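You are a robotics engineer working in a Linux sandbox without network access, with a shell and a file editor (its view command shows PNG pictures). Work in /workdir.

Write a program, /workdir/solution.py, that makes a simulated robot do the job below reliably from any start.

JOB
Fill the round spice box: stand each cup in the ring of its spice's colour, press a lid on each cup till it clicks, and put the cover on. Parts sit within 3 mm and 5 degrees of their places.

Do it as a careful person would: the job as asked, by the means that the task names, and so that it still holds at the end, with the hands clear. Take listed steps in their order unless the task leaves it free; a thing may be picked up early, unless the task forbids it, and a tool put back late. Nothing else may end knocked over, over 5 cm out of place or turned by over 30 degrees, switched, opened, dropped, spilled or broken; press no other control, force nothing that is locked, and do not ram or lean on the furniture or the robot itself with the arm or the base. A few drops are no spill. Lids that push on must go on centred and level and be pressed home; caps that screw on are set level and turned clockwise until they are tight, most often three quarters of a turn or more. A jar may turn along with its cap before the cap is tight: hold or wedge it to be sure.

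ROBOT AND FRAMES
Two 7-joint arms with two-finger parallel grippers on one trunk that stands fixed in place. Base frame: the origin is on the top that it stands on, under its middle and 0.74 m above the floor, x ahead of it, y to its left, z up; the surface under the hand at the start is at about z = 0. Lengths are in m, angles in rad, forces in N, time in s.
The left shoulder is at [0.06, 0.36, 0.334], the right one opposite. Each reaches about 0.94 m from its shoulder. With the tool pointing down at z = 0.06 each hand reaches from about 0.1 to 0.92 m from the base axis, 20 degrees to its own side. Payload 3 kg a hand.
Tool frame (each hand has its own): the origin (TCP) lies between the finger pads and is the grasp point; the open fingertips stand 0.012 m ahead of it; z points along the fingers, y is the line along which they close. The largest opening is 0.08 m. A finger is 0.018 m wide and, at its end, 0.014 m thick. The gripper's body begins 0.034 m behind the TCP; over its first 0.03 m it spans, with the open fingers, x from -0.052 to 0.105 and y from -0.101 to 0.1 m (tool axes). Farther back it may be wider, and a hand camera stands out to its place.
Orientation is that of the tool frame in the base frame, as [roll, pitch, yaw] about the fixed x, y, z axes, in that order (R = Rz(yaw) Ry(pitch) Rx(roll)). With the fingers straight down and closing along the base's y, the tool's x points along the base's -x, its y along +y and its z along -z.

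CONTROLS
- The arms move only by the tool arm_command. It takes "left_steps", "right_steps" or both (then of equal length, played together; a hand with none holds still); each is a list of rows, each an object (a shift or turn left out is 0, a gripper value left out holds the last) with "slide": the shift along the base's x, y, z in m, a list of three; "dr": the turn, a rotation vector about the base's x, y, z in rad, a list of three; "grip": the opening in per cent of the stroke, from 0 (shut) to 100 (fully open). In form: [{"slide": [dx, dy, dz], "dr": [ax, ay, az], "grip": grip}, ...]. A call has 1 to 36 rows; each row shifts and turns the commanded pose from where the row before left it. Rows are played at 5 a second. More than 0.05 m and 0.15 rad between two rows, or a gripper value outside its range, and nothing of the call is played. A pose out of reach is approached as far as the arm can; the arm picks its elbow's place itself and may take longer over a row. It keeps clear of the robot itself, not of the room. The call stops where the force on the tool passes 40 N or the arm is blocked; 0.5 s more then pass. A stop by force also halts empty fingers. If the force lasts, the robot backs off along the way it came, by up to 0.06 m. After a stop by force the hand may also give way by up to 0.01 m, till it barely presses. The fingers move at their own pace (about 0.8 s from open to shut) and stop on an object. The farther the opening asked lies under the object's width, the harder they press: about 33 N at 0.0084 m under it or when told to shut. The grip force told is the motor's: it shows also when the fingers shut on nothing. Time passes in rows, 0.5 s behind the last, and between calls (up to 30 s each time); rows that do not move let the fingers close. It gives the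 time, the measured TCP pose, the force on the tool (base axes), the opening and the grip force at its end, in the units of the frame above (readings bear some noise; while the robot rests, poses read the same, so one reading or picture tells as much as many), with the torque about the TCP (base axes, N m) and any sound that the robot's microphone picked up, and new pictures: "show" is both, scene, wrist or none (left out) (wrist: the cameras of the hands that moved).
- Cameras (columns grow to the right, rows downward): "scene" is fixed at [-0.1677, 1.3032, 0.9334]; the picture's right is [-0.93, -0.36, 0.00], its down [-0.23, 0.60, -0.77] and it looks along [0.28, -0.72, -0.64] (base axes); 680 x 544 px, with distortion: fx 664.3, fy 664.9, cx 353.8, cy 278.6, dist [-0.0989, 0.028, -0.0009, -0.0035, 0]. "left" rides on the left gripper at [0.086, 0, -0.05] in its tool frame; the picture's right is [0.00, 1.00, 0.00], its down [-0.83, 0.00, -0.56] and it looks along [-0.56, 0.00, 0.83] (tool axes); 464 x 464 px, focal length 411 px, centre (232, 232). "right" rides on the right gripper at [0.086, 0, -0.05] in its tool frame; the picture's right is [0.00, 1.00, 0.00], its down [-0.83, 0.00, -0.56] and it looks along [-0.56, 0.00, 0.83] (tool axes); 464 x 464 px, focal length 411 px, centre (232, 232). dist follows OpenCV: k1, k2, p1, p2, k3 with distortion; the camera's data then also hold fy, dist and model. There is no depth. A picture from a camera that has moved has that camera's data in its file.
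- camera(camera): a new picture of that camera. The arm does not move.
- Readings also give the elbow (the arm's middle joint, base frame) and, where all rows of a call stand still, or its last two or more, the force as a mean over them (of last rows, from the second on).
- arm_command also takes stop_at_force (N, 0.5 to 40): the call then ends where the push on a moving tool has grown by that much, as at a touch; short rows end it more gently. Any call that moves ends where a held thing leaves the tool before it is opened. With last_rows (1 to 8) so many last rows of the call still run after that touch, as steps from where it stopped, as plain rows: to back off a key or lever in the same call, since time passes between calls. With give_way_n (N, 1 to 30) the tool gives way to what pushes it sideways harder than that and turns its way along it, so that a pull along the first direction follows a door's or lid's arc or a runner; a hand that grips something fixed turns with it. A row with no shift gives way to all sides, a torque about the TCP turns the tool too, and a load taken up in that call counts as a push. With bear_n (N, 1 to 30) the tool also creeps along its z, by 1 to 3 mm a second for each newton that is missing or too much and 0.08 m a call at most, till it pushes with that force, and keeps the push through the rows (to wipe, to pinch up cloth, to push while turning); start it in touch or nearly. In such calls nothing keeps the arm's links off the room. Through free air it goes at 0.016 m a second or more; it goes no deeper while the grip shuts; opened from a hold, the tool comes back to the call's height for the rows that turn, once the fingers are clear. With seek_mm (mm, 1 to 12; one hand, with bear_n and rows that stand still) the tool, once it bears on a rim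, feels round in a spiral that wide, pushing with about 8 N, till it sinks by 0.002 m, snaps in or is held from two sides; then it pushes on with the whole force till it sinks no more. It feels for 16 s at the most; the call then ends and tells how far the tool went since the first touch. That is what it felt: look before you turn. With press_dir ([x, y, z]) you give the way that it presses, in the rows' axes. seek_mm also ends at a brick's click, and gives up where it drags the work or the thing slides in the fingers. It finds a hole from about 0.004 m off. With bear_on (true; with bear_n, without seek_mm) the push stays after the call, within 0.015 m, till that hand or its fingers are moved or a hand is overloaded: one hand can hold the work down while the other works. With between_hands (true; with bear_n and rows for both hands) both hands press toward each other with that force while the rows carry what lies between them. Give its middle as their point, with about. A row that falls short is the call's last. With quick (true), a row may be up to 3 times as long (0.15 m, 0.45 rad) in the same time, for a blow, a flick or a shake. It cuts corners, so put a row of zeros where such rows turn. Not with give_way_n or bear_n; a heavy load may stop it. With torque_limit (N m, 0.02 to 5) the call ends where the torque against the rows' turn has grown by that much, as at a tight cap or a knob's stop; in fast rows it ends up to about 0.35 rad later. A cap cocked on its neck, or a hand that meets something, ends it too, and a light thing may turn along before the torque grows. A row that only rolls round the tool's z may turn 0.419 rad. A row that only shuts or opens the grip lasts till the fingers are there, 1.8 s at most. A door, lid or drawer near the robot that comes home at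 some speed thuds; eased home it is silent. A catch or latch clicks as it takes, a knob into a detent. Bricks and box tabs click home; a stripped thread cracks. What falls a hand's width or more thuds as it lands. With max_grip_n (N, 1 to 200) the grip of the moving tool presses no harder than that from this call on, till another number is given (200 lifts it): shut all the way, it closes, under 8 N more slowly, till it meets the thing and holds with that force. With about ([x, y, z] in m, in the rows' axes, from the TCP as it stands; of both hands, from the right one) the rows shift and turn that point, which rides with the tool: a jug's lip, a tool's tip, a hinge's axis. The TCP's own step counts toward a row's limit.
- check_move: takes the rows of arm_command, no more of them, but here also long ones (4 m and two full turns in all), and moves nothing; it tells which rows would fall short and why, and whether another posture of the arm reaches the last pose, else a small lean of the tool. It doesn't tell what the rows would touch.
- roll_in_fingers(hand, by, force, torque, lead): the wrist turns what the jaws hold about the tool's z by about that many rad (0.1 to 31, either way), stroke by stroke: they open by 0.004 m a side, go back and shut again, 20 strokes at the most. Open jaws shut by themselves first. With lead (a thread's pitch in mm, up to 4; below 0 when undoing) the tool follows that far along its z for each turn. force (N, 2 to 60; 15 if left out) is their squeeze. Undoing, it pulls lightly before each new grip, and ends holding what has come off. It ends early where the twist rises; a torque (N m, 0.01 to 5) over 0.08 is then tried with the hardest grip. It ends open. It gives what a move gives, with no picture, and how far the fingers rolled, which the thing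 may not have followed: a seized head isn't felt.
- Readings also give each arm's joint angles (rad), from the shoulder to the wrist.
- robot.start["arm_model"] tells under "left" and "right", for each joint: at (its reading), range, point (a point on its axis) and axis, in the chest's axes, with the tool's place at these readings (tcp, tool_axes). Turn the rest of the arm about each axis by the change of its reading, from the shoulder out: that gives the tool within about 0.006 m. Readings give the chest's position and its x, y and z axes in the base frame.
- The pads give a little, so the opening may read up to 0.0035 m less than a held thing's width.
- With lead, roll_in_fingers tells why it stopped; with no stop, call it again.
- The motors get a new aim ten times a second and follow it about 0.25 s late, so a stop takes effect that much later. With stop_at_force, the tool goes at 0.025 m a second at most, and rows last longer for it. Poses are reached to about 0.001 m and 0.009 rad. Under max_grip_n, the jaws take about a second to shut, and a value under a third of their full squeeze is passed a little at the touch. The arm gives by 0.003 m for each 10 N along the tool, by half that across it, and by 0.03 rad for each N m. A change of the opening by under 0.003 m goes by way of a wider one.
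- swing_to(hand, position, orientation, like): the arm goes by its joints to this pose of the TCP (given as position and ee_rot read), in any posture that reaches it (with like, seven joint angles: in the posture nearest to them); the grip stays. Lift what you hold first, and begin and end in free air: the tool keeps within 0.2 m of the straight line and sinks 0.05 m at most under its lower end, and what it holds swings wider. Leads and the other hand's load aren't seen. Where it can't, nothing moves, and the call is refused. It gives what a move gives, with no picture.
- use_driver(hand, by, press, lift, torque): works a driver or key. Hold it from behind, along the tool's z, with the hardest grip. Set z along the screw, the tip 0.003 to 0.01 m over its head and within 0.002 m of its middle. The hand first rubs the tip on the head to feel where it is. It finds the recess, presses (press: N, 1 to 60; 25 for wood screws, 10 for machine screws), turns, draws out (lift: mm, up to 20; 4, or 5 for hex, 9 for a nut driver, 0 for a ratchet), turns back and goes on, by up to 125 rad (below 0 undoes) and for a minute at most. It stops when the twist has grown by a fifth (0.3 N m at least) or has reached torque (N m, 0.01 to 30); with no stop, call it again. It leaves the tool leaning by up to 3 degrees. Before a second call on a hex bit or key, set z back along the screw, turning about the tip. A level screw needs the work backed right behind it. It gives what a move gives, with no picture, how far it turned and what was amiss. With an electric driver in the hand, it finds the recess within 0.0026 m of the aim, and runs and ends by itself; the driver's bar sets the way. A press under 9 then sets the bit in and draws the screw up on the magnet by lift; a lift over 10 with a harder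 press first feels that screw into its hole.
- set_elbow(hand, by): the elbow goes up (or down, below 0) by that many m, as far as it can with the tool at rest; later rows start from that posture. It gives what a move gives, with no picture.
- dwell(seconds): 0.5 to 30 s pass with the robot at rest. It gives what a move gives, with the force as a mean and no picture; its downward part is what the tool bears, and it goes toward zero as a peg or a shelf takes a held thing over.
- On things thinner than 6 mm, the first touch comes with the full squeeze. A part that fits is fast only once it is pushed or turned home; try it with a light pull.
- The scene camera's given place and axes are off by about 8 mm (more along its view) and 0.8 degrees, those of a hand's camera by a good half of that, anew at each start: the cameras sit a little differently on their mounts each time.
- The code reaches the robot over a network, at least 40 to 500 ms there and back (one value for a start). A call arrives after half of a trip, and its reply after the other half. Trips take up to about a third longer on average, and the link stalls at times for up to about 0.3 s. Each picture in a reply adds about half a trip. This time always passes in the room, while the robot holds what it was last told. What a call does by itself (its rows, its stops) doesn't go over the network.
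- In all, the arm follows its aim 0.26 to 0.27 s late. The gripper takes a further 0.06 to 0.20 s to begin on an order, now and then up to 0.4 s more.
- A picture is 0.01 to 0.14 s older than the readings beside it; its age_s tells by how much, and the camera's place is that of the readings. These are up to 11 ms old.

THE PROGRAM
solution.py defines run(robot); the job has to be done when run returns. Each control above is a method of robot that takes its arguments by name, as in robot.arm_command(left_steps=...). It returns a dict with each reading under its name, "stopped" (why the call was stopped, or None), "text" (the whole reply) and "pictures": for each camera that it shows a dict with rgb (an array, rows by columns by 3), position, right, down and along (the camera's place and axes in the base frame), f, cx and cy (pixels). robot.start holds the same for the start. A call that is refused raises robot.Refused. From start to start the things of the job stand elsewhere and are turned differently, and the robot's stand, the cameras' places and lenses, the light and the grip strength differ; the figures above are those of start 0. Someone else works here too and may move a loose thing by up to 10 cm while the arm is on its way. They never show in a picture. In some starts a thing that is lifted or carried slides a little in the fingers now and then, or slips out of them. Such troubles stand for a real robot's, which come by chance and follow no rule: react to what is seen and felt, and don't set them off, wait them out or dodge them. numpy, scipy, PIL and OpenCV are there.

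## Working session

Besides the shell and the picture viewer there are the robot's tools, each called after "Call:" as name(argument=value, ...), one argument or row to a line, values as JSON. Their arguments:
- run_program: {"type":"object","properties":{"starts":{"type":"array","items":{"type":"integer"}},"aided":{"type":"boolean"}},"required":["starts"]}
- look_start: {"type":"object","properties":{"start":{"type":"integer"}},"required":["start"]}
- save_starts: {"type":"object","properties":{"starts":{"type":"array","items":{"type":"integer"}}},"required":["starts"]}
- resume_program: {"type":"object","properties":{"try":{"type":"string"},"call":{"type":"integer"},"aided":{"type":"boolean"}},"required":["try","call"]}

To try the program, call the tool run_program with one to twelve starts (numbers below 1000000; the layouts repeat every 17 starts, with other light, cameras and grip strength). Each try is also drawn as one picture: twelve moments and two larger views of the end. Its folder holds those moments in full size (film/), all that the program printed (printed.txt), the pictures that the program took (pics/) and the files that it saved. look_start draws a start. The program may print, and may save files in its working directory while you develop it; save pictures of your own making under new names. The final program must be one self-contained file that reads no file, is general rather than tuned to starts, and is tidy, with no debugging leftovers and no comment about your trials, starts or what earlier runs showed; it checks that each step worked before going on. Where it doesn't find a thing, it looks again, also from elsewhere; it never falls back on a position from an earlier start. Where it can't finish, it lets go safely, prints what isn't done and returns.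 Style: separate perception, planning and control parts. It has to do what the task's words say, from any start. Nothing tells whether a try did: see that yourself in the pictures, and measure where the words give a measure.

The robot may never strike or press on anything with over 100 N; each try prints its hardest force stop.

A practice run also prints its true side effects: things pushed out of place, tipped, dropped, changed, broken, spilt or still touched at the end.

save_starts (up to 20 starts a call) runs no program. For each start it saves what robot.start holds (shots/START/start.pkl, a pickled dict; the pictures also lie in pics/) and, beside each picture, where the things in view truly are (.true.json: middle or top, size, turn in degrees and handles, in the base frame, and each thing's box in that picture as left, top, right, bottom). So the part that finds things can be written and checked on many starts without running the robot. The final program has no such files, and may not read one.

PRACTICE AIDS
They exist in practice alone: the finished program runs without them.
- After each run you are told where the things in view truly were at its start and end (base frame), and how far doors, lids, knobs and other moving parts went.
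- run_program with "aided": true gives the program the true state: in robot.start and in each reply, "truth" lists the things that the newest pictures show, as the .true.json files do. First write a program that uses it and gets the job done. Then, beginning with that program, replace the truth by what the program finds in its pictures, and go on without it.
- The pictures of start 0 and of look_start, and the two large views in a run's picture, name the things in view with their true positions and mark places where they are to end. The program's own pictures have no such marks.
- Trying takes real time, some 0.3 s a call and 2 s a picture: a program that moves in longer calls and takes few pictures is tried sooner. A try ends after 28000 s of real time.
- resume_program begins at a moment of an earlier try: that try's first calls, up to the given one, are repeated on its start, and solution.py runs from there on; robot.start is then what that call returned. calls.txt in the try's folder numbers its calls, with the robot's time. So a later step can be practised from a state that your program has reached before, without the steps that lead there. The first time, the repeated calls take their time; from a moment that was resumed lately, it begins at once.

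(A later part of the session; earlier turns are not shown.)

```bash
cd /workdir; cat dev/src/c_find.py dev/src/f_ctl.py
```

```text
# Log red/green, log blue/green and log green of each spice, against those of the bare table.
SPICE_TINTS = {"salt": (-0.18, 0.24, 0.79), "turmeric": (0.12, -0.91, 0.40), "chilli": (0.77, 0.13, -0.44),
               "cardamom": (-0.33, -0.33, 0.16), "pepper": (-0.14, 0.26, -0.71),
               "coriander": (-0.03, -0.08, 0.28), "cinnamon": (0.25, 0.0, -0.28)}
TINT_TABLE = np.array([SPICE_TINTS[spice] for spice in SPICES])
TINT_WEIGHT = np.array([1.0, 0.8, 0.3])


def tint(colour):
    return np.stack([colour[..., 0] - colour[..., 1], colour[..., 2] - colour[..., 1], colour[..., 1]], -1)


def table_tint(view, foot):
    """The tint of the wood round a spot; None if the spot isn't on the table."""
    points = foot + np.linspace(0.034, 0.06, 8)[:, None, None] * heading(np.arange(40) * np.pi / 20)
    tints = tint(view.sample(points)).reshape(-1, 3)
    wood = (np.abs(tints[:, 0] - 0.22) < 0.12) & (np.abs(tints[:, 1] + 0.38) < 0.2)
    seen = ~np.isnan(tints[:, 0])
    return np.median(tints[wood], 0) if wood.mean() > max(0.2, 0.5 * seen.mean()) else None


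def spice_in(view, foot):
    """The spice in a cup that stands on the table; None if the colour is that of none."""
    table = table_tint(view, foot)
    if table is None:
        return None
    colour = tint(view.median_colour(foot + 0.038 * UP, 0.003, 0.014)) - table
    misfit = np.linalg.norm((TINT_TABLE - colour) * TINT_WEIGHT, axis=1) / (1 + np.abs(TINT_TABLE[:, :2]).sum(1))
    return SPICES[misfit.argmin()] if misfit.min() < 0.09 else None


def looks_like_lid(view, foot):
    """A band of steel round a window through which the table shows."""
    table, top = table_tint(view, foot), foot + SHAPES["lid"].height * UP
    if table is None:
        return False
    band, window = (tint(view.median_colour(top, *radii)) - table for radii in ((0.0195, 0.023), (0.003, 0.015)))
    return band[0] < -0.06 and band[1] > 0.08 and band[2] > -0.4 and window[0] < 0.02 and window[1] > 0


def lid_score(plan):
    return 0.6 * plan.brightening(0.0178) - 0.4 * plan.brightening(0.0248)


def find_parts(view, centre, half):
    """The cups, lids and cover that a picture shows round a spot of the table."""
    def plan(height):
        return Plan(view, np.r_[centre[:2], height], half, 0.0012)

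    def is_free(foot):
        return all(np.linalg.norm(foot - part.foot) > SHAPES[part.kind].radius + 0.012 for part in found)

    found = []
    top, knob = plan(0.028), plan(SHAPES["cover"].height)
    score = 0.4 * top.brightening(0.091) + 0.3 * top.roundness(0.107) + 0.3 * knob.roundness(0.0145)
    for score, point in top.peaks(score, 0.42, 0.05):
        rim, middle = view.median_colour(point, 0.095, 0.102), view.median_colour(point * LEVEL + 0.055 * UP, 0, 0.009)
        if middle[1] < rim[1] - 0.4:
            found.append(Part("cover", point * LEVEL, trust=score))
    top = plan(SHAPES["lid"].height)
    for score, point in top.peaks(lid_score(top), 0.58, 0.02):
        if is_free(point * LEVEL) and looks_like_lid(view, point * LEVEL):
            found.append(Part("lid", point * LEVEL, trust=score))
    top = plan(SHAPES["cup"].height)
    for score, point in top.peaks(top.roundness(0.0215), 0.42, 0.012):
        spice = is_free(point * LEVEL) and spice_in(view, point * LEVEL)
        if spice:
            found.append(Part("cup", point * LEVEL, spice, score))
    return found


def ring_tints(view, box):
    """The tint of the label or the spice in each ring, against their mean."""
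    tints = np.array([tint(view.median_colour(box.ring(i) + (0.042 if i in box.filled else 0.0055) * UP, 0.002, 0.012))
                      for i in range(7)])
    return tints, ~np.isnan(tints[:, 0])


def colour_misfit(tints, spices):
    """How badly these tints suit these spices, whatever the light."""
    difference = (tints - TINT_TABLE[[SPICES.index(spice) for spice in spices]]) * TINT_WEIGHT
    return np.linalg.norm(difference - np.median(difference, 0), axis=1).mean()


def find_box(view, box, centre, half):
    """The rough place of the box with its present contents, and a score; None if it doesn't show."""
    maps = {}
    for state, height in (("empty", 0.0165), ("cup", 0.044), ("lid", 0.049)):
        if any(box.state(i) == state for i in range(7)):
            plan = Plan(view, np.r_[centre[:2], height], half, 0.0012)
            maps[state] = (lid_score(plan) if state == "lid" else plan.roundness(0.0218) if state == "cup"
                           else (plan.roundness(0.0247) + plan.roundness(0.0279)) / 2)
    yaws = np.radians(np.arange(0, 360, 1.5))
    spots = np.einsum("yij,kj->yki", turn(2, yaws), RING_SPOTS)
    guesses = [(point - spots[:, i]) * LEVEL for state in maps for _, point in plan.peaks(maps[state], 0.4, 0.02)[:12]
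               for i in range(7) if box.state(i) == state]
    if not guesses:
        return None
    guesses = np.array(guesses)
    cells = (guesses[:, :, None] + spots - plan.points[0, 0]) / plan.step
    scores = sum(ndimage.map_coordinates(cv2.dilate(maps[box.state(i)], np.ones((2, 2), np.uint8)),
                                         [cells[..., i, 1], cells[..., i, 0]], order=1).clip(0.2) - 0.2 for i in range(7))
    best = None
    for flat in np.argsort(-scores, axis=None)[:150]:
        guess, yaw = np.unravel_index(flat, scores.shape)
        if scores[guess, yaw] < max(1.1, scores.max() - 0.6):
            break
        found = replace(box, centre=guesses[guess, yaw], yaw=yaws[yaw])
        tints, seen = ring_tints(view, found)
        if seen.sum() >= (3 if box.spices else 7):
            if not box.spices:
                cost = np.linalg.norm(((tints - tints.mean(0))[:, None] - TINT_TABLE + TINT_TABLE.mean(0)) * TINT_WEIGHT, axis=2)
                found.spices = tuple(SPICES[i] for i in linear_sum_assignment(cost)[1])
            misfit = colour_misfit(tints[seen], np.array(found.spices)[seen])
            if misfit < 0.22 and (best is None or scores[guess, yaw] - 8 * misfit > best[0]):
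                best = scores[guess, yaw] - 8 * misfit, found
    return best


MAP_CELL = 0.01
MAP_CORNER = np.array([-0.3, -1.1, 0.0])
MAP_SHAPE = (130, 230, 45)
CLUTTER_HEIGHT, TALL_HEIGHT, TALL_FROM, NEXT_TABLE_HEIGHT = 0.15, 0.28, 0.63, 0.03


def map_points(split=1):
    cells = (np.indices((MAP_SHAPE[0] * split, MAP_SHAPE[1] * split, 1))[..., 0].transpose(1, 2, 0)
             - (split - 1) / 2 * LEVEL)
    return MAP_CORNER + cells * MAP_CELL / split


def clutter_heights(views, known):
    """A height for each cell of the map, from where the pictures show neither wood nor a known cylinder."""
    points = map_points(2)
    wood, other, shown = np.zeros((3,) + points.shape[:2])
    middle = (np.abs(points[..., 0] - 0.25) < 0.22) & (np.abs(points[..., 1]) < 0.36)
    tints = [tint(cv2.GaussianBlur(view.sample(points), (3, 3), 0.6))[..., :2] for view in views]
    for view, tints_here in zip(views, tints):
        usual = np.nanmedian(np.vstack([t[middle] for v, t in zip(views, tints) if v.hand == view.hand]), 0)
        alike = (np.abs(tints_here - usual) < (0.05, 0.1)).all(2)
        off = tints_here - (np.median(tints_here[alike], 0) if alike.sum() > 500 else usual)
        is_wood = (np.abs(off[..., 0] + 0.004) < 0.045) & (np.abs(off[..., 1] + 0.045) < 0.115)
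        hidden = np.zeros_like(is_wood)
        for x, y, radius, top in known:
            for z in np.linspace(0, min(top, 0.3), 5):
                passing = view.position + (points - view.position) * (1 - z / view.position[2])
                hidden |= np.hypot(passing[..., 0] - x, passing[..., 1] - y) < radius + 0.014
        shown += ~np.isnan(off[..., 0])
        wood += is_wood
        other += ~is_wood & ~hidden & ~np.isnan(off[..., 0])
    bare = ndimage.binary_opening(wood > other, iterations=2)
    labels, _ = ndimage.label(bare)
    table = np.zeros(bare.shape, np.uint8)
    largest = labels == np.bincount(labels[bare]).argmax()
    cv2.fillConvexPoly(table, cv2.convexHull(np.argwhere(largest)[:, ::-1].astype(np.int32)), 1)
    nearest_seen = ndimage.distance_transform_edt(shown == 0, return_distances=False, return_indices=True)
    depth, beyond = points[..., 0], ndimage.distance_transform_edt(table == 0) * MAP_CELL / 2
    taken = ((other > 0) & (other >= wood))[tuple(nearest_seen)]
    taken &= ndimage.binary_erosion(table, iterations=4) | (depth > TALL_FROM - 0.09)
    taken = ndimage.binary_opening(ndimage.binary_closing(taken, iterations=2), iterations=2)
    heights = np.where(taken, np.interp(depth, (TALL_FROM - 0.08, TALL_FROM), (CLUTTER_HEIGHT, TALL_HEIGHT)), 0)
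    heights[(beyond > 0.04) & (depth > 0.1) & ~taken] = NEXT_TABLE_HEIGHT
    heights[(beyond > 0.2) & (depth > 0.1)] = CLUTTER_HEIGHT
    doubtful = ndimage.binary_opening(other > 0, iterations=2) | ~largest | taken
    heights[(doubtful & (depth > TALL_FROM)) | ((beyond > 0.13) & (depth > 0.38))] = TALL_HEIGHT
    return heights.reshape(MAP_SHAPE[0], 2, MAP_SHAPE[1], 2).max((1, 3))


def new_spots(heights, before):
    """Where things of a part's size have turned up on the map, the largest first."""
    labels, count = ndimage.label((heights > NEXT_TABLE_HEIGHT) & ~ndimage.binary_dilation(before > 0))
    blobs = sorted((map_points()[labels == label + 1] for label in range(count)), key=len, reverse=True)
    return [blob.mean(0) for blob in blobs if len(blob) > 8]


# ======================================================================================
# Control
# ======================================================================================

MOST_ROWS = 36
CREEP = 0.0015   # the length of a row where a touch is likely
TOUCH_FORCE = 3
GUARD_FORCE = 5  # a move through what should be free air ends at this touch


class Arms:
    """Turns postures, short straight moves and grips into calls of the robot, and keeps its last readings."""

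    def __init__(self, robot):
        self.robot, self.state = robot, robot.start
        self.corrections = {hand: np.zeros(6) for hand in HANDS}
        self.clicks = 0

    def joints(self, hand):
        return np.array(self.state[hand + "_joint angles"])

    def pose(self, hand):
        return np.array(self.state[hand + "_position"]), Rotation.from_euler("xyz", self.state[hand + "_ee_rot"]).as_matrix()

    def opening(self, hand):
        return self.state[hand + "_opening"]

    def force(self, hand):
        return np.array(self.state[hand + "_wrist_force"])

    def call(self, control, **arguments):
        """False if the robot refuses the call or is stopped."""
        try:
            self.state = control(**arguments)
        except self.robot.Refused:
            return False
        self.clicks += any(sound in str(self.state.get("heard")) for sound in ("snap", "click"))
        return not self.state["stopped"]

    def picture(self, hand):
        """A picture from the wrist, once that has come to rest."""
        self.call(self.robot.dwell, seconds=0.5)
        picture = self.robot.camera(camera=hand)["pictures"][hand]
        return View(hand, picture, self.pose(hand), self.opening(hand), self.corrections[hand])

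    def rows(self, hand, rows, **options):
        return self.call(self.robot.arm_command, **{hand + "_steps": rows}, **options)

    def set_opening(self, hand, opening):
        self.rows(hand, [{"grip": float(np.clip(100 * opening / FULL_OPENING, 0, 100))}])

    def swing(self, hand, joints):
        """Go by the joints to a posture."""
        position, rotation = (part[0] for part in tool_pose(hand, joints))
        return self.call(self.robot.swing_to, hand=hand, position=position.tolist(), like=np.asarray(joints).tolist(),
                         orientation=Rotation.from_matrix(rotation).as_euler("xyz").tolist())

    def slide(self, hand, way, rotation=None, step=0.012, **options):
        """Go straight from point to point nearby, turning on the first stretch. False if the robot is stopped."""
        here, axes = self.pose(hand)
        spin = np.zeros(3) if rotation is None else Rotation.from_matrix(rotation @ axes.T).as_rotvec()
        rows = []
        for point in way:
            count = int(max(np.linalg.norm(point - here) / step, np.linalg.norm(spin) / 0.06)) + 1
            rows += [{"slide": ((point - here) / count).tolist(), "dr": (spin / count).tolist()}] * count
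            here, spin = point, np.zeros(3)
        return all(self.rows(hand, rows[i:i + MOST_ROWS], **options) for i in range(0, len(rows), MOST_ROWS))

    def bring_foot(self, grip, foot):
        """Take out what is left between the place of the grip's foot and its aim."""
        for _ in range(3):
            miss = foot - grip.foot_at(self.pose(grip.hand))
            if np.abs(miss).max() < 0.0006:
                break
            if not self.slide(grip.hand, [self.pose(grip.hand)[0] + miss], step=CREEP, stop_at_force=GUARD_FORCE):
                return False
        return True

    def push_down(self, hand, depth, force):
        """Go slowly down by so much, or until the tool pushes with this force. True if it did push."""
        return not self.slide(hand, [self.pose(hand)[0] - depth * UP], step=CREEP, stop_at_force=force)

    def work_in(self, hand, shift, radius):
        """Bear down lightly and spiral round a point so far off, so that a part which has caught on a rim drops in."""
        turns = np.arange(25) / 10
        way = np.minimum(turns / 1.3, 1)[:, None] * (shift + radius * heading(2 * np.pi * turns))
        steps = np.diff(np.vstack([way, np.tile(shift, (5, 1))]), axis=0)
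        self.rows(hand, [{"slide": step.tolist()} for step in steps], bear_n=TOUCH_FORCE, press_dir=(-UP).tolist())
```

```bash
cd /workdir; cat dev/src/d_measure.py
```

```text
# The circular edges of each thing: radius, height over its foot, and the half of the circle
# that shows (1: towards the camera, -1: away from it, 0: both).
EDGES = {
    "ring": ((0.0246, 0.0152, 0), (0.0262, 0.0171, 0), (0.0278, 0.0169, 0), (0.0234, 0.005, -1)),
    "cup": ((0.0207, 0.04, 0), (0.0219, 0.0394, 0), (0.0219, 0.0335, 1), (0.024, 0.0335, 1), (0.024, 0.0026, 1)),
    "lid": ((0.019, 0.012, 0), (0.0242, 0.012, 0), (0.0253, 0.0111, 1), (0.0253, 0.0005, 1)),
    "cover": ((0.0938, 0.0296, 0), (0.1071, 0.0255, 0), (0.0144, 0.0539, -1), (0.0128, 0.0294, 1), (0.0146, 0.0414, 1)),
    "box": ((BOX_BORE, 0.0348, 0),),
}
EDGES["seated cup"] = EDGES["cup"] + 2 * EDGES["cup"][:1]  # the rim counts most: the ring's edges resemble the others
POOR_SCORE, FAIR_SCORE, SURE_SCORE = 0.2, 0.4, 0.52
FALLEN_SCORE, SEATED_SCORE = 0.4, 0.45
UPSIDE_DOWN_DOUBT = 0.05
BOX_BONUS = 0.08  # in the box a fallen part is partly hidden, and nothing else is like it
# A held part may shift across the fingers, along their closing line and along its own axis, and it may lean.
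HOLD_SPREAD = np.array([0.001, 0.0015, 0.0015, 0.015])
HOLD_DOUBT = np.array([0.002, np.inf, 0.0014, 0.035])  # a picture doesn't tell smaller changes than these


def axes_round(axis, towards):
    """Rows x, y and z of a round thing with this axis, with y turned towards a direction."""
    across = unit(np.cross(axis, towards + 1e-9))
    return np.stack([across, np.cross(across, axis), axis], -2)


def outline_of(kind, foot, axis, eye):
    """Points on the edges of a round thing that an eye sees, from its foot, and the edges' directions there."""
    frame, points, tangents = axes_round(axis, eye - foot), [], []
    for radius, height, half in EDGES[kind]:
        outward = heading(np.linspace(0, 2 * np.pi, 72 if radius < 0.05 else 200, endpoint=False)) @ frame
        outward = outward[half * (outward @ (eye - foot) - radius) >= 0]
        points.append(radius * outward + height * axis)
        tangents.append(np.cross(axis, outward))
    radius, off_axis = SHAPES["cup"].radius, frame[1] @ (eye - foot)
    if kind == "cup" and off_axis > 2 * radius:
        for side in np.arcsin(radius / off_axis) * np.array([1, -1]) + (0, np.pi):
            points.append(radius * heading(side) @ frame + np.linspace(0.004, 0.03, 20)[:, None] * axis)
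            tangents.append(np.tile(axis, (20, 1)))
    return np.vstack(points), np.vstack(tangents)


def in_plain_sight(points, eye, cylinders):
    """Which points no upright cylinder hides from the eye."""
    clear = np.ones(len(points), bool)
    for x, y, radius, top, *bore in cylinders:
        run = (eye - points)[:, :2] * (np.clip(top - points[:, 2], 0, None) / (eye[2] - points[:, 2]))[:, None]
        start = points[:, :2] - (x, y)
        if bore:
            clear &= np.linalg.norm(start + run, axis=1) < bore[0]
        else:
            share = np.clip(-(start * run).sum(1) / ((run ** 2).sum(1) + 1e-12), 0, 1)
            clear &= (np.linalg.norm(start + share[:, None] * run, axis=1) > radius) | (points[:, 2] > top)
    return clear


def edge_agreement(view, points, tangents, edges=None, counted=None):
    """For rows of outlines (n, m, 3): how well the picture's edges run along each (up to 1)."""
    pixels = view.project(points)
    x, y = np.moveaxis(view.project(points + 1e-4 * tangents) - pixels, -1, 0)
    field = cv2.remap(view.edges if edges is None else edges, np.float32(pixels).clip(-9, 9999), None, cv2.INTER_LINEAR)
    return np.average((field[..., 0] * (y * y - x * x) - field[..., 1] * 2 * x * y) / (x * x + y * y + 1e-12), 1, counted)


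@dataclass
class Fix:
    """A measured place, how well the edges agree with it, and the share of them that showed."""
    foot: np.ndarray
    score: float
    shown: float


def agreement_map(view, kind, foot, reach, step, cylinders):
    """A grid of feet round this one, how well an upright thing on each suits the picture, and how much of it shows."""
    points, tangents = outline_of(kind, foot, UP, view.position)
    seen = in_plain_sight(foot + points, view.position, cylinders) & view.shows(foot + points)
    feet = level_grid(foot, reach, step)
    if seen.sum() < 30:
        return feet, np.zeros(feet.shape[:2]), 0.0
    return feet, edge_agreement(view, feet.reshape(-1, 1, 3) + points[seen], tangents[seen]).reshape(feet.shape[:2]), seen.mean()


def locate(view, kind, foot, reach, cylinders=()):
    """The exact place of an upright thing that stands within reach of this foot, at its height."""
    step = view.pixel_size(foot)
    for half, step in ((reach, step), (step, step / 5)):
        feet, scores, shown = agreement_map(view, kind, foot, half, step, cylinders)
        foot = feet.reshape(-1, 3)[scores.argmax()] if shown else foot
    return Fix(foot, scores.max(), shown)


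def fit_hold(view, grip, reach, seed):
    """The change of the grip, within this reach, with which the part's outline suits the picture best, and a score."""
    (position, rotation), height = view.tool, SHAPES[grip.kind].height
    top, frame, change = grip.foot + height * grip.axis, grip.frame, np.zeros(4)

    def misfit(changes, edges, points, tangents):
        tilt = turn(1, changes[3] - change[3]) @ rotation.T
        outlines = position + (top + changes[:3].T[:, None] @ frame) @ rotation.T + points @ tilt
        doubt = 0.035 * np.tanh((changes.T / HOLD_SPREAD) ** 2).sum(1)
        return doubt - edge_agreement(view, outlines, tangents @ tilt, edges)

    swarm = np.random.default_rng(seed).normal(0, 0.4, (300, 4)).clip(-1, 1) * reach
    for edges in (view.edges + cv2.GaussianBlur(view.edges, (0, 0), 3), view.edges):
        found = grip.changed(change)
        points, tangents = outline_of(grip.kind, found.foot, found.axis, (view.position - position) @ rotation)
        seen = view.shows(position + (found.foot + points) @ rotation.T)
        if seen.sum() < 30:
            return change, 0.0
        fit = differential_evolution(misfit, np.outer(reach, (-1, 1)), (edges, points[seen] - height * found.axis, tangents[seen]),
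                                     "rand1bin", maxiter=40, init=swarm, tol=0, mutation=(0.3, 0.7), recombination=0.9,
                                     seed=seed, polish=False, vectorized=True, updating="deferred")
        swarm, change = fit.population[np.argsort(fit.population_energies)[:80]], fit.x
    return change, -fit.fun


def locate_held(view, grip):
    """How a part really sits between the fingers, and a score. The search widens until it is found."""
    change, score = np.zeros(4), 0.0
    for seed, (across, along, lean) in enumerate(((0.001, 0.002, 0.03), (0.001, 0.008, 0.03), (0.0015, 0.008, 0.15),
                                                  (0.0015, 0.012, 0.3), (0.006, 0.012, 0.15), (0.012, 0.012, 0.3))):
        trial = fit_hold(view, grip, np.array([across, 0.002, along, lean]), seed)
        if trial[1] > score + 0.03 * seed:
            change, score = trial
        if score > SURE_SCORE:
            break
    return grip.changed(change * (np.abs(change) > HOLD_DOUBT)), score


def update_parts(scene, view, half):
    """Bring the parts on the table up to date with what a picture shows so far round its middle."""
    sighted = [part for part in find_parts(view, view.aim(), half)
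               if np.linalg.norm(part.foot - scene.box.centre) > BOX_RADIUS + SHAPES[part.kind].radius - 0.015]
    sighted = [part for part in sighted if all(np.linalg.norm((part.foot - other.middle)[:2]) > 0.03 for other in scene.parts if other.fallen)]
    for part in [part for part in scene.parts if not part.fallen]:
        same = [other for other in sighted if (other.kind, other.spice) == (part.kind, part.spice)
                and np.linalg.norm(other.foot - part.foot) < 0.025]
        fix = locate(view, part.kind, same[0].foot if same else part.foot, 0.006, scene.cylinders(but=part))
        if same:
            sighted.remove(same[0])
            part.foot, part.trust = fix.foot, part.trust + same[0].trust
        elif fix.shown > 0.85 and fix.score < FAIR_SCORE and np.abs(part.foot - view.aim()).max() < half:
            scene.parts.remove(part)
    scene.parts += sighted


def box_outlines(box):
    """What is uppermost in each ring (the ring itself, a cup or a lid) and the wall: kind, foot and what may hide it."""
    uppermost = {"empty": ("ring", 0), "cup": ("seated cup", SHAPES["cup"].seat), "lid": ("lid", SHAPES["lid"].seat)}
    rings = [(uppermost[box.state(i)], box.ring(i), box.cylinders(but=i)) for i in range(7)]
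    return [(kind, ring + height * UP, around) for (kind, height), ring, around in rings] + [("box", box.centre, box.cylinders()[1:])]


def best_box_nearby(view, box):
    """The box shifted and turned a little, so that all its edges together suit the picture best."""
    step, reach, yaws = 0.0005, 0.005, np.linspace(-0.05, 0.05, 15)
    shifts, votes = level_grid(np.zeros(3), reach, step), 0
    for kind, foot, around in box_outlines(box):
        feet, scores, shown = agreement_map(view, kind, foot, reach + 0.0035, step, around)
        cells = (box.centre + (turn(2, yaws) @ (foot - box.centre))[:, None, None] + shifts - feet[0, 0]) / step
        votes = votes + shown * ndimage.map_coordinates(cv2.GaussianBlur(scores, (3, 3), 0.6), [cells[..., 1], cells[..., 0]], order=1)
    votes = votes - 40 * (np.linalg.norm(shifts, axis=2) + RING_SPACING * np.abs(yaws)[:, None, None])
    yaw, *cell = np.unravel_index(votes.argmax(), votes.shape)
    return replace(box, centre=box.centre + shifts[tuple(cell)], yaw=box.yaw + yaws[yaw])


def confirm_box(view, box):
    """The box where a close picture shows it; None if it isn't about at its place."""
    box = best_box_nearby(view, box)
    fixes = [locate(view, kind, foot, 0.0008, around) for kind, foot, around in box_outlines(box)]
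    weights = np.array([fix.shown if fix.shown > 0.25 else 0 for fix in fixes])
    if weights.sum() < 0.5 or np.average([fix.score for fix in fixes], 0, weights) < FAIR_SCORE:
        return None
    shift = np.average([fix.foot - foot for fix, (_, foot, _) in zip(fixes, box_outlines(box))], 0, weights)
    return replace(box, centre=box.centre + shift)


def locate_seat(view, box, kind, ring):
    """Where a part's foot belongs, by the ring or the cup that it goes onto if that shows well."""
    seat = box.seat(kind, ring)
    below, foot, around = box_outlines(box)[ring]
    fix = locate(view, below, foot, 0.0008, around)
    note("seat", fix, (fix.foot - foot) * 1e3)
    return np.r_[fix.foot[:2], seat[2]] if kind != "cover" and fix.score > FAIR_SCORE and fix.shown > 0.3 else seat


def is_in_place(view, box, kind, ring):
    """Whether the picture shows the part on its seat, rather than what was there before."""
    around = box.cylinders(but=ring)
    now = locate(view, kind, box.seat(kind, ring), 0.003, around)
    before = locate(view, "cup", box.seat("cup", ring), 0.002, around).score if kind == "lid" else 0
    note("seated", now, (now.foot - box.seat(kind, ring)) * 1e3, round(before, 2))
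    return now.score > max(FAIR_SCORE, before)


def locate_box(view, box):
    """The box at or near its last place; None if the picture doesn't show it."""
    found = confirm_box(view, box)
    rough = None if found else find_box(view, box, view.aim(), 0.22)
    return confirm_box(view, rough[1]) if rough else found


def calibrate(views, box):
    """The corrections of the cameras' places that make their pictures of the empty box agree.

    Gives them with the box as they show it; None if no corrections do that.
    """
    values = np.r_[np.zeros(12), box.centre[:2], box.yaw]

    def apply(values):
        for view in views:
            view.correct(values[:12].reshape(2, 6)[HANDS.index(view.hand)])
        return replace(box, centre=np.r_[values[12:14], 0], yaw=values[14])

    def misses(values, sightings):
        trial = apply(values)
        return np.concatenate([view.project(trial.ring(i) + RING_HEIGHT * UP) - pixel for view, i, pixel in sightings]
                              + [0.3 * values[:12] / np.tile(np.repeat((0.005, 0.008), 3), 2)])

    for reach in (0.004, 0.002, 0.0015):
        sightings, placed_box = [], apply(values)
        for view in views:
            rough = find_box(view, placed_box, placed_box.centre, 0.125) if reach > 0.003 else (0, placed_box)
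            fixes = [locate(view, kind, foot, reach, around) for kind, foot, around in (box_outlines(rough[1])[:7] if rough else [])]
            sightings += [(view, i, view.project(fix.foot + RING_HEIGHT * UP))
                          for i, fix in enumerate(fixes) if fix.score > FAIR_SCORE and fix.shown > 0.7]
        if any(sum(view.hand == hand for view, *_ in sightings) < 14 for hand in HANDS):
            return None
        fit = least_squares(misses, values, loss="soft_l1", f_scale=0.4, x_scale=1e-3, args=(sightings,))
        values = fit.x
    if np.percentile(np.abs(fit.fun[:-12]), 90) > 1.5:
        return None
    return dict(zip(HANDS, values[:12].reshape(2, 6))), apply(values)


# The edges of a part however it lies: as in EDGES, and the range in which they show, as the
# sine of the eye's elevation over the part's own level.
FALLEN_EDGES = {
    "cup": ((0.0207, 0.04, 0, 0.1, 1), (0.024, 0.0335, 1, 0.3, 1), (0.024, 0.0026, 1, 0.1, 1), (0.0219, 0.0394, 1, -0.8, 0.1),
            (0.0218, 0, 0, -0.7, 0.1), (0.024, 0.0026, 0, -1, -0.6), (0.024, 0.0335, 1, -1, -0.6)),
    "lid": ((0.019, 0.012, 0, 0.1, 1), (0.025, 0.0115, -1, 0.1, 1), (0.025, 0.0115, 1, -1, 1), (0.0253, 0.0005, 1, -1, 1),
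            (0.0253, 0.0005, -1, -1, 0), (0.019, 0.011, 0, -1, -0.75)),
    "cover": tuple((*edge, -1, 1) for edge in EDGES["cover"]),
}


def edge_table(kind, count):
    """Points from a part's foot (y towards the eye), the edge's direction at each, and the range in which it shows."""
    shape, angles = SHAPES[kind], (np.arange(count) + 0.5) * 2 * np.pi / count
    rows = [(*(radius * heading(angle) + height * UP), *heading(angle + np.pi / 2), *shows)
            for radius, height, half, *shows in FALLEN_EDGES[kind] for angle in angles if half * np.sin(angle) >= 0]
    flanks = np.linspace(0, 0.85 * shape.height, round(count * shape.height / 0.13) + 2)[1:-1] if kind != "cover" else []
    rows += [(*(shape.radius * heading(angle) + height * UP), *UP, -0.9, 0.9) for height in flanks for angle in (0.1, np.pi - 0.1)]
    return np.array(rows)


def unexplained_edges(view, scene):
    """The picture's edges, with those of the known things toned down."""
    weight = np.ones(view.edges.shape[:2], np.float32)
    for kind, foot, around in box_outlines(scene.box) + [(part.kind, part.foot, []) for part in scene.parts]:
        points = foot + outline_of(kind, foot, UP, view.position)[0]
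        for pixel in view.project(points[in_plain_sight(points, view.position, around)]).clip(-9, 9999):
            cv2.circle(weight, pixel.round().astype(int).tolist(), 2, 0.3, -1)
    return view.edges * weight[..., None]


def betters_nearby(points, scores):
    """For each point, how many in the same small cube have a higher score."""
    cubes = np.floor(points / 0.015) @ [1e6, 1e3, 1]
    order = np.lexsort((-scores, cubes))
    return (np.arange(len(order)) - np.searchsorted(cubes[order], cubes[order]))[np.argsort(order)]


class FallenPartSearch:
    """Finds a part that may lie any way round: many random poses, of which the best climb to better ones."""

    def __init__(self, views, scene, kind, spot, reach):
        self.views, self.scene, self.kind, self.spot, self.reach = views, scene, kind, spot * LEVEL, reach
        self.cylinders, self.random = scene.box.cylinders() + scene.part_cylinders(), np.random.default_rng()
        self.grid = level_grid(self.spot, reach + 0.12, 0.001)
        self.relief = 0.003 * sum(cylinder_distance(self.grid + z * UP, self.cylinders) < -0.002 for z in np.arange(0, 0.05, 0.003))
        self.horizons = [self.horizon(view) for view in views]
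        self.new_edges = [unexplained_edges(view, scene) for view in views]
        seated = [Part("lid", scene.box.seat("lid", ring)) for ring in scene.box.lidded]
        self.known = np.array([scene.box.centre - UP] + [part.middle for part in scene.parts + seated])

    def ground(self, points):
        """The height of the known things under these points."""
        cells = ((points - self.grid[0, 0]) / 0.001).astype(int).clip(0, len(self.grid) - 1)
        return self.relief[cells[..., 1], cells[..., 0]]

    def horizon(self, view):
        """For each pixel the height under which the known things hide what lies on its ray."""
        rays = view.rays()
        heights = np.zeros(rays.shape[:2], np.float32)
        for z in np.arange(0, 0.05, 0.003):
            heights[self.ground(view.position + rays * (z - view.position[2]) / rays[..., 2:]) > z + 0.002] = z
        return heights

    def plausibility(self, middles, axes):
        """Below 0 for a part that would be sunk in the table or in other things; a little less when upside down."""
        solid = {"cup": 0.018, "lid": -0.004, "cover": 0.0}[self.kind]
        sunk = np.maximum(half_height(self.kind, axes[:, 2]) - middles[:, 2], solid - cylinder_distance(middles, self.cylinders))
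        sunk = np.maximum(sunk, 0.012 - cdist(middles, self.known).min(1))
        return UPSIDE_DOWN_DOUBT * np.minimum(axes[:, 2], 0) - 100 * np.clip(sunk - 0.002, 0, None)

    def agreement(self, middles, axes, view, edges, horizon, table):
        """How well one picture's edges suit a part in each of these poses; hidden edges count less against it."""
        sight = unit(view.position - middles)
        frames, elevation = axes_round(axes, sight), (sight * axes).sum(1, keepdims=True)
        points = middles[:, None] + (table[:, :3] - SHAPES[self.kind].height / 2 * UP) @ frames
        facing = (elevation >= table[:, 6]) & (elevation <= table[:, 7])
        shown = facing & (points[..., 2] >= cv2.remap(horizon, np.float32(view.project(points)).clip(-9, 9999), None, cv2.INTER_NEAREST))
        agreement = edge_agreement(view, points, table[:, 3:6] @ frames, edges, shown + 1e-6)
        return agreement * shown.sum(1) * 2 / (shown.sum(1) + facing.sum(1))

    def scores(self, middles, axes, pictures, table):
        batches = np.array_split(np.arange(len(axes)), len(axes) // 1000 + 1)
        return self.plausibility(middles, axes) + np.concatenate([
            np.mean([self.agreement(middles[batch], axes[batch], *picture, table)
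                     for picture in zip(self.views, pictures, self.horizons)], 0) for batch in batches])

    def resting_height(self, middles, axes):
        """Of the middle of a part that is let down, turned like this, onto the table or what stands there."""
        shape = SHAPES[self.kind]
        rim = (shape.radius - 0.002) * heading(np.arange(10) * np.pi / 5)
        top = (0.026 if self.kind == "cover" else shape.height) * UP
        body = np.vstack({"cup": [rim + top, rim, rim / 2], "lid": [rim + top, rim, rim / 2 + top], "cover": [rim + top]}[self.kind])
        points = middles[:, None] * LEVEL + (body - shape.height / 2 * UP) @ axes_round(axes, UP)
        return np.maximum((self.ground(points) - points[..., 2]).max(1), half_height(self.kind, axes[:, 2]))

    def shaken(self, poses, spread):
        """Poses (middle and axis) after a random step that moves the part's rim by about so much."""
        steps = self.random.normal(0, spread, (2, len(poses), 3))
        return poses[:, :3] + steps[0], unit(poses[:, 3:6] + steps[1] / SHAPES[self.kind].radius)

    def guesses(self, count):
        """Random poses round the spot that have settled a little, as a fallen part does."""
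        upright = 10 if self.kind == "cover" else self.random.choice([0, 0, 0, 4], (count, 1))
        axes = unit(self.random.normal(0, 1, (count, 3)) + upright * UP)
        middles = self.spot + self.reach * np.sqrt(self.random.random((count, 1))) * heading(self.random.uniform(0, 2 * np.pi, count))
        poses = np.c_[middles + UP, axes]
        for _ in range(12):
            middles, axes = self.shaken(poses, 0.003)
            middles[:, 2] = self.resting_height(middles, axes)
            poses = np.where(middles[:, 2:] < poses[:, 2:3], np.c_[middles, axes], poses)
        in_box = np.linalg.norm(poses[:, :2] - self.scene.box.centre[:2], axis=1) < BOX_RADIUS + 0.01
        poses[:, 2] += in_box * 0.017 * self.random.random(count) ** 3
        return poses[poses[:, 2] < 0.057 + SHAPES[self.kind].height / 2]

    def climb(self, middles, axes, pictures, table, keep, spreads):
        """So many of these poses, good and spread out, each bettered by random steps of these sizes (mm), the best first."""
        scores = self.scores(middles, axes, pictures, table)
        poses = np.c_[middles, axes, scores][np.argsort(0.02 * np.log1p(betters_nearby(middles, scores)) - scores)[:keep]]
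        for spread in np.repeat(spreads, 6):
            middles, axes = self.shaken(poses, spread / 1000)
            trials = np.c_[middles, axes, self.scores(middles, axes, pictures, table)]
            poses = np.where(trials[:, 6:] > poses[:, 6:], trials, poses)
        poses = poses[np.argsort(-poses[:, 6])]
        return poses[:, :3], poses[:, 3:6], poses[0, 6]

    def polish(self, middle, axis):
        """The exact pose near this one, either way up. Its trust is the mean of its scores by all edges and by new ones."""
        middles, axes = np.repeat([(middle, axis), (middle, -axis)], 30, 0).transpose(1, 0, 2)
        table = edge_table(self.kind, 60)
        middles, axes, score = self.climb(middles, axes, [view.edges for view in self.views], table, 60, (2, 1.5, 1, 1, 0.5, 0.3, 0.2))
        bonus = BOX_BONUS * (np.linalg.norm(middles[0] - self.scene.box.centre) < BOX_RADIUS) - UPSIDE_DOWN_DOUBT * min(axes[0, 2], 0)
        trust = (score + self.scores(middles[:1], axes[:1], self.new_edges, table)[0]) / 2 + bonus
        return Part(self.kind, middles[0] - SHAPES[self.kind].height / 2 * axes[0], "", trust, True, axes[0])

    def on_seats(self):
        """The poses that suit the pictures best at the seats near the spot that lack such a part."""
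        seats = [self.scene.box.seat(self.kind, ring) for ring in self.scene.box.lacking(self.kind)]
        return [self.polish(seat + SHAPES[self.kind].height / 2 * UP, UP) for seat in seats if np.linalg.norm(seat - self.spot) < self.reach]

    def find(self):
        """The likeliest such part round the spot."""
        soft = [2 * cv2.GaussianBlur(edges, (0, 0), 2.5) for edges in self.new_edges]
        mixed = [(a + b) / 2 for a, b in zip(self.new_edges, soft)]
        middles, axes = np.hsplit(np.vstack([self.guesses(100000) for _ in range(3 if self.reach > 0.1 else 1)]), 2)
        for pictures, points, keep, spreads in ((soft, 12, 12000, (3, 2)), (soft, 12, 4000, (2.5, 2, 1.5, 1.5)),
                                                (mixed, 18, 1500, (2, 1.5, 1.5, 1, 1, 1, 0.7)),
                                                (self.new_edges, 36, 200, (1.5, 1, 1, 0.7, 0.7, 0.5, 0.5, 0.3))):
            middles, axes, _ = self.climb(middles, axes, pictures, edge_table(self.kind, points), keep, spreads)
        return max([self.polish(middles[0], axes[0])] + self.on_seats(), key=lambda part: part.trust)


def seat_taken_by(part, box, clicked):
    """The ring in which a fallen part has come to sit as it should; None if there is none."""
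    for ring in box.lacking(part.kind):
        off = part.foot - box.seat(part.kind, ring)
        belongs = part.kind != "cup" or part.spice == box.spices[ring]
        height, tilt = {"cup": (0.003, 0.15), "lid": (0.004, 0.2) if clicked else (0.0015, 0.06), "cover": (0.002, 0.018)}[part.kind]
        if belongs and np.linalg.norm(off[:2]) < 0.005 and off[2] < height and part.axis[2] > np.cos(tilt):
            return ring
    return None
```

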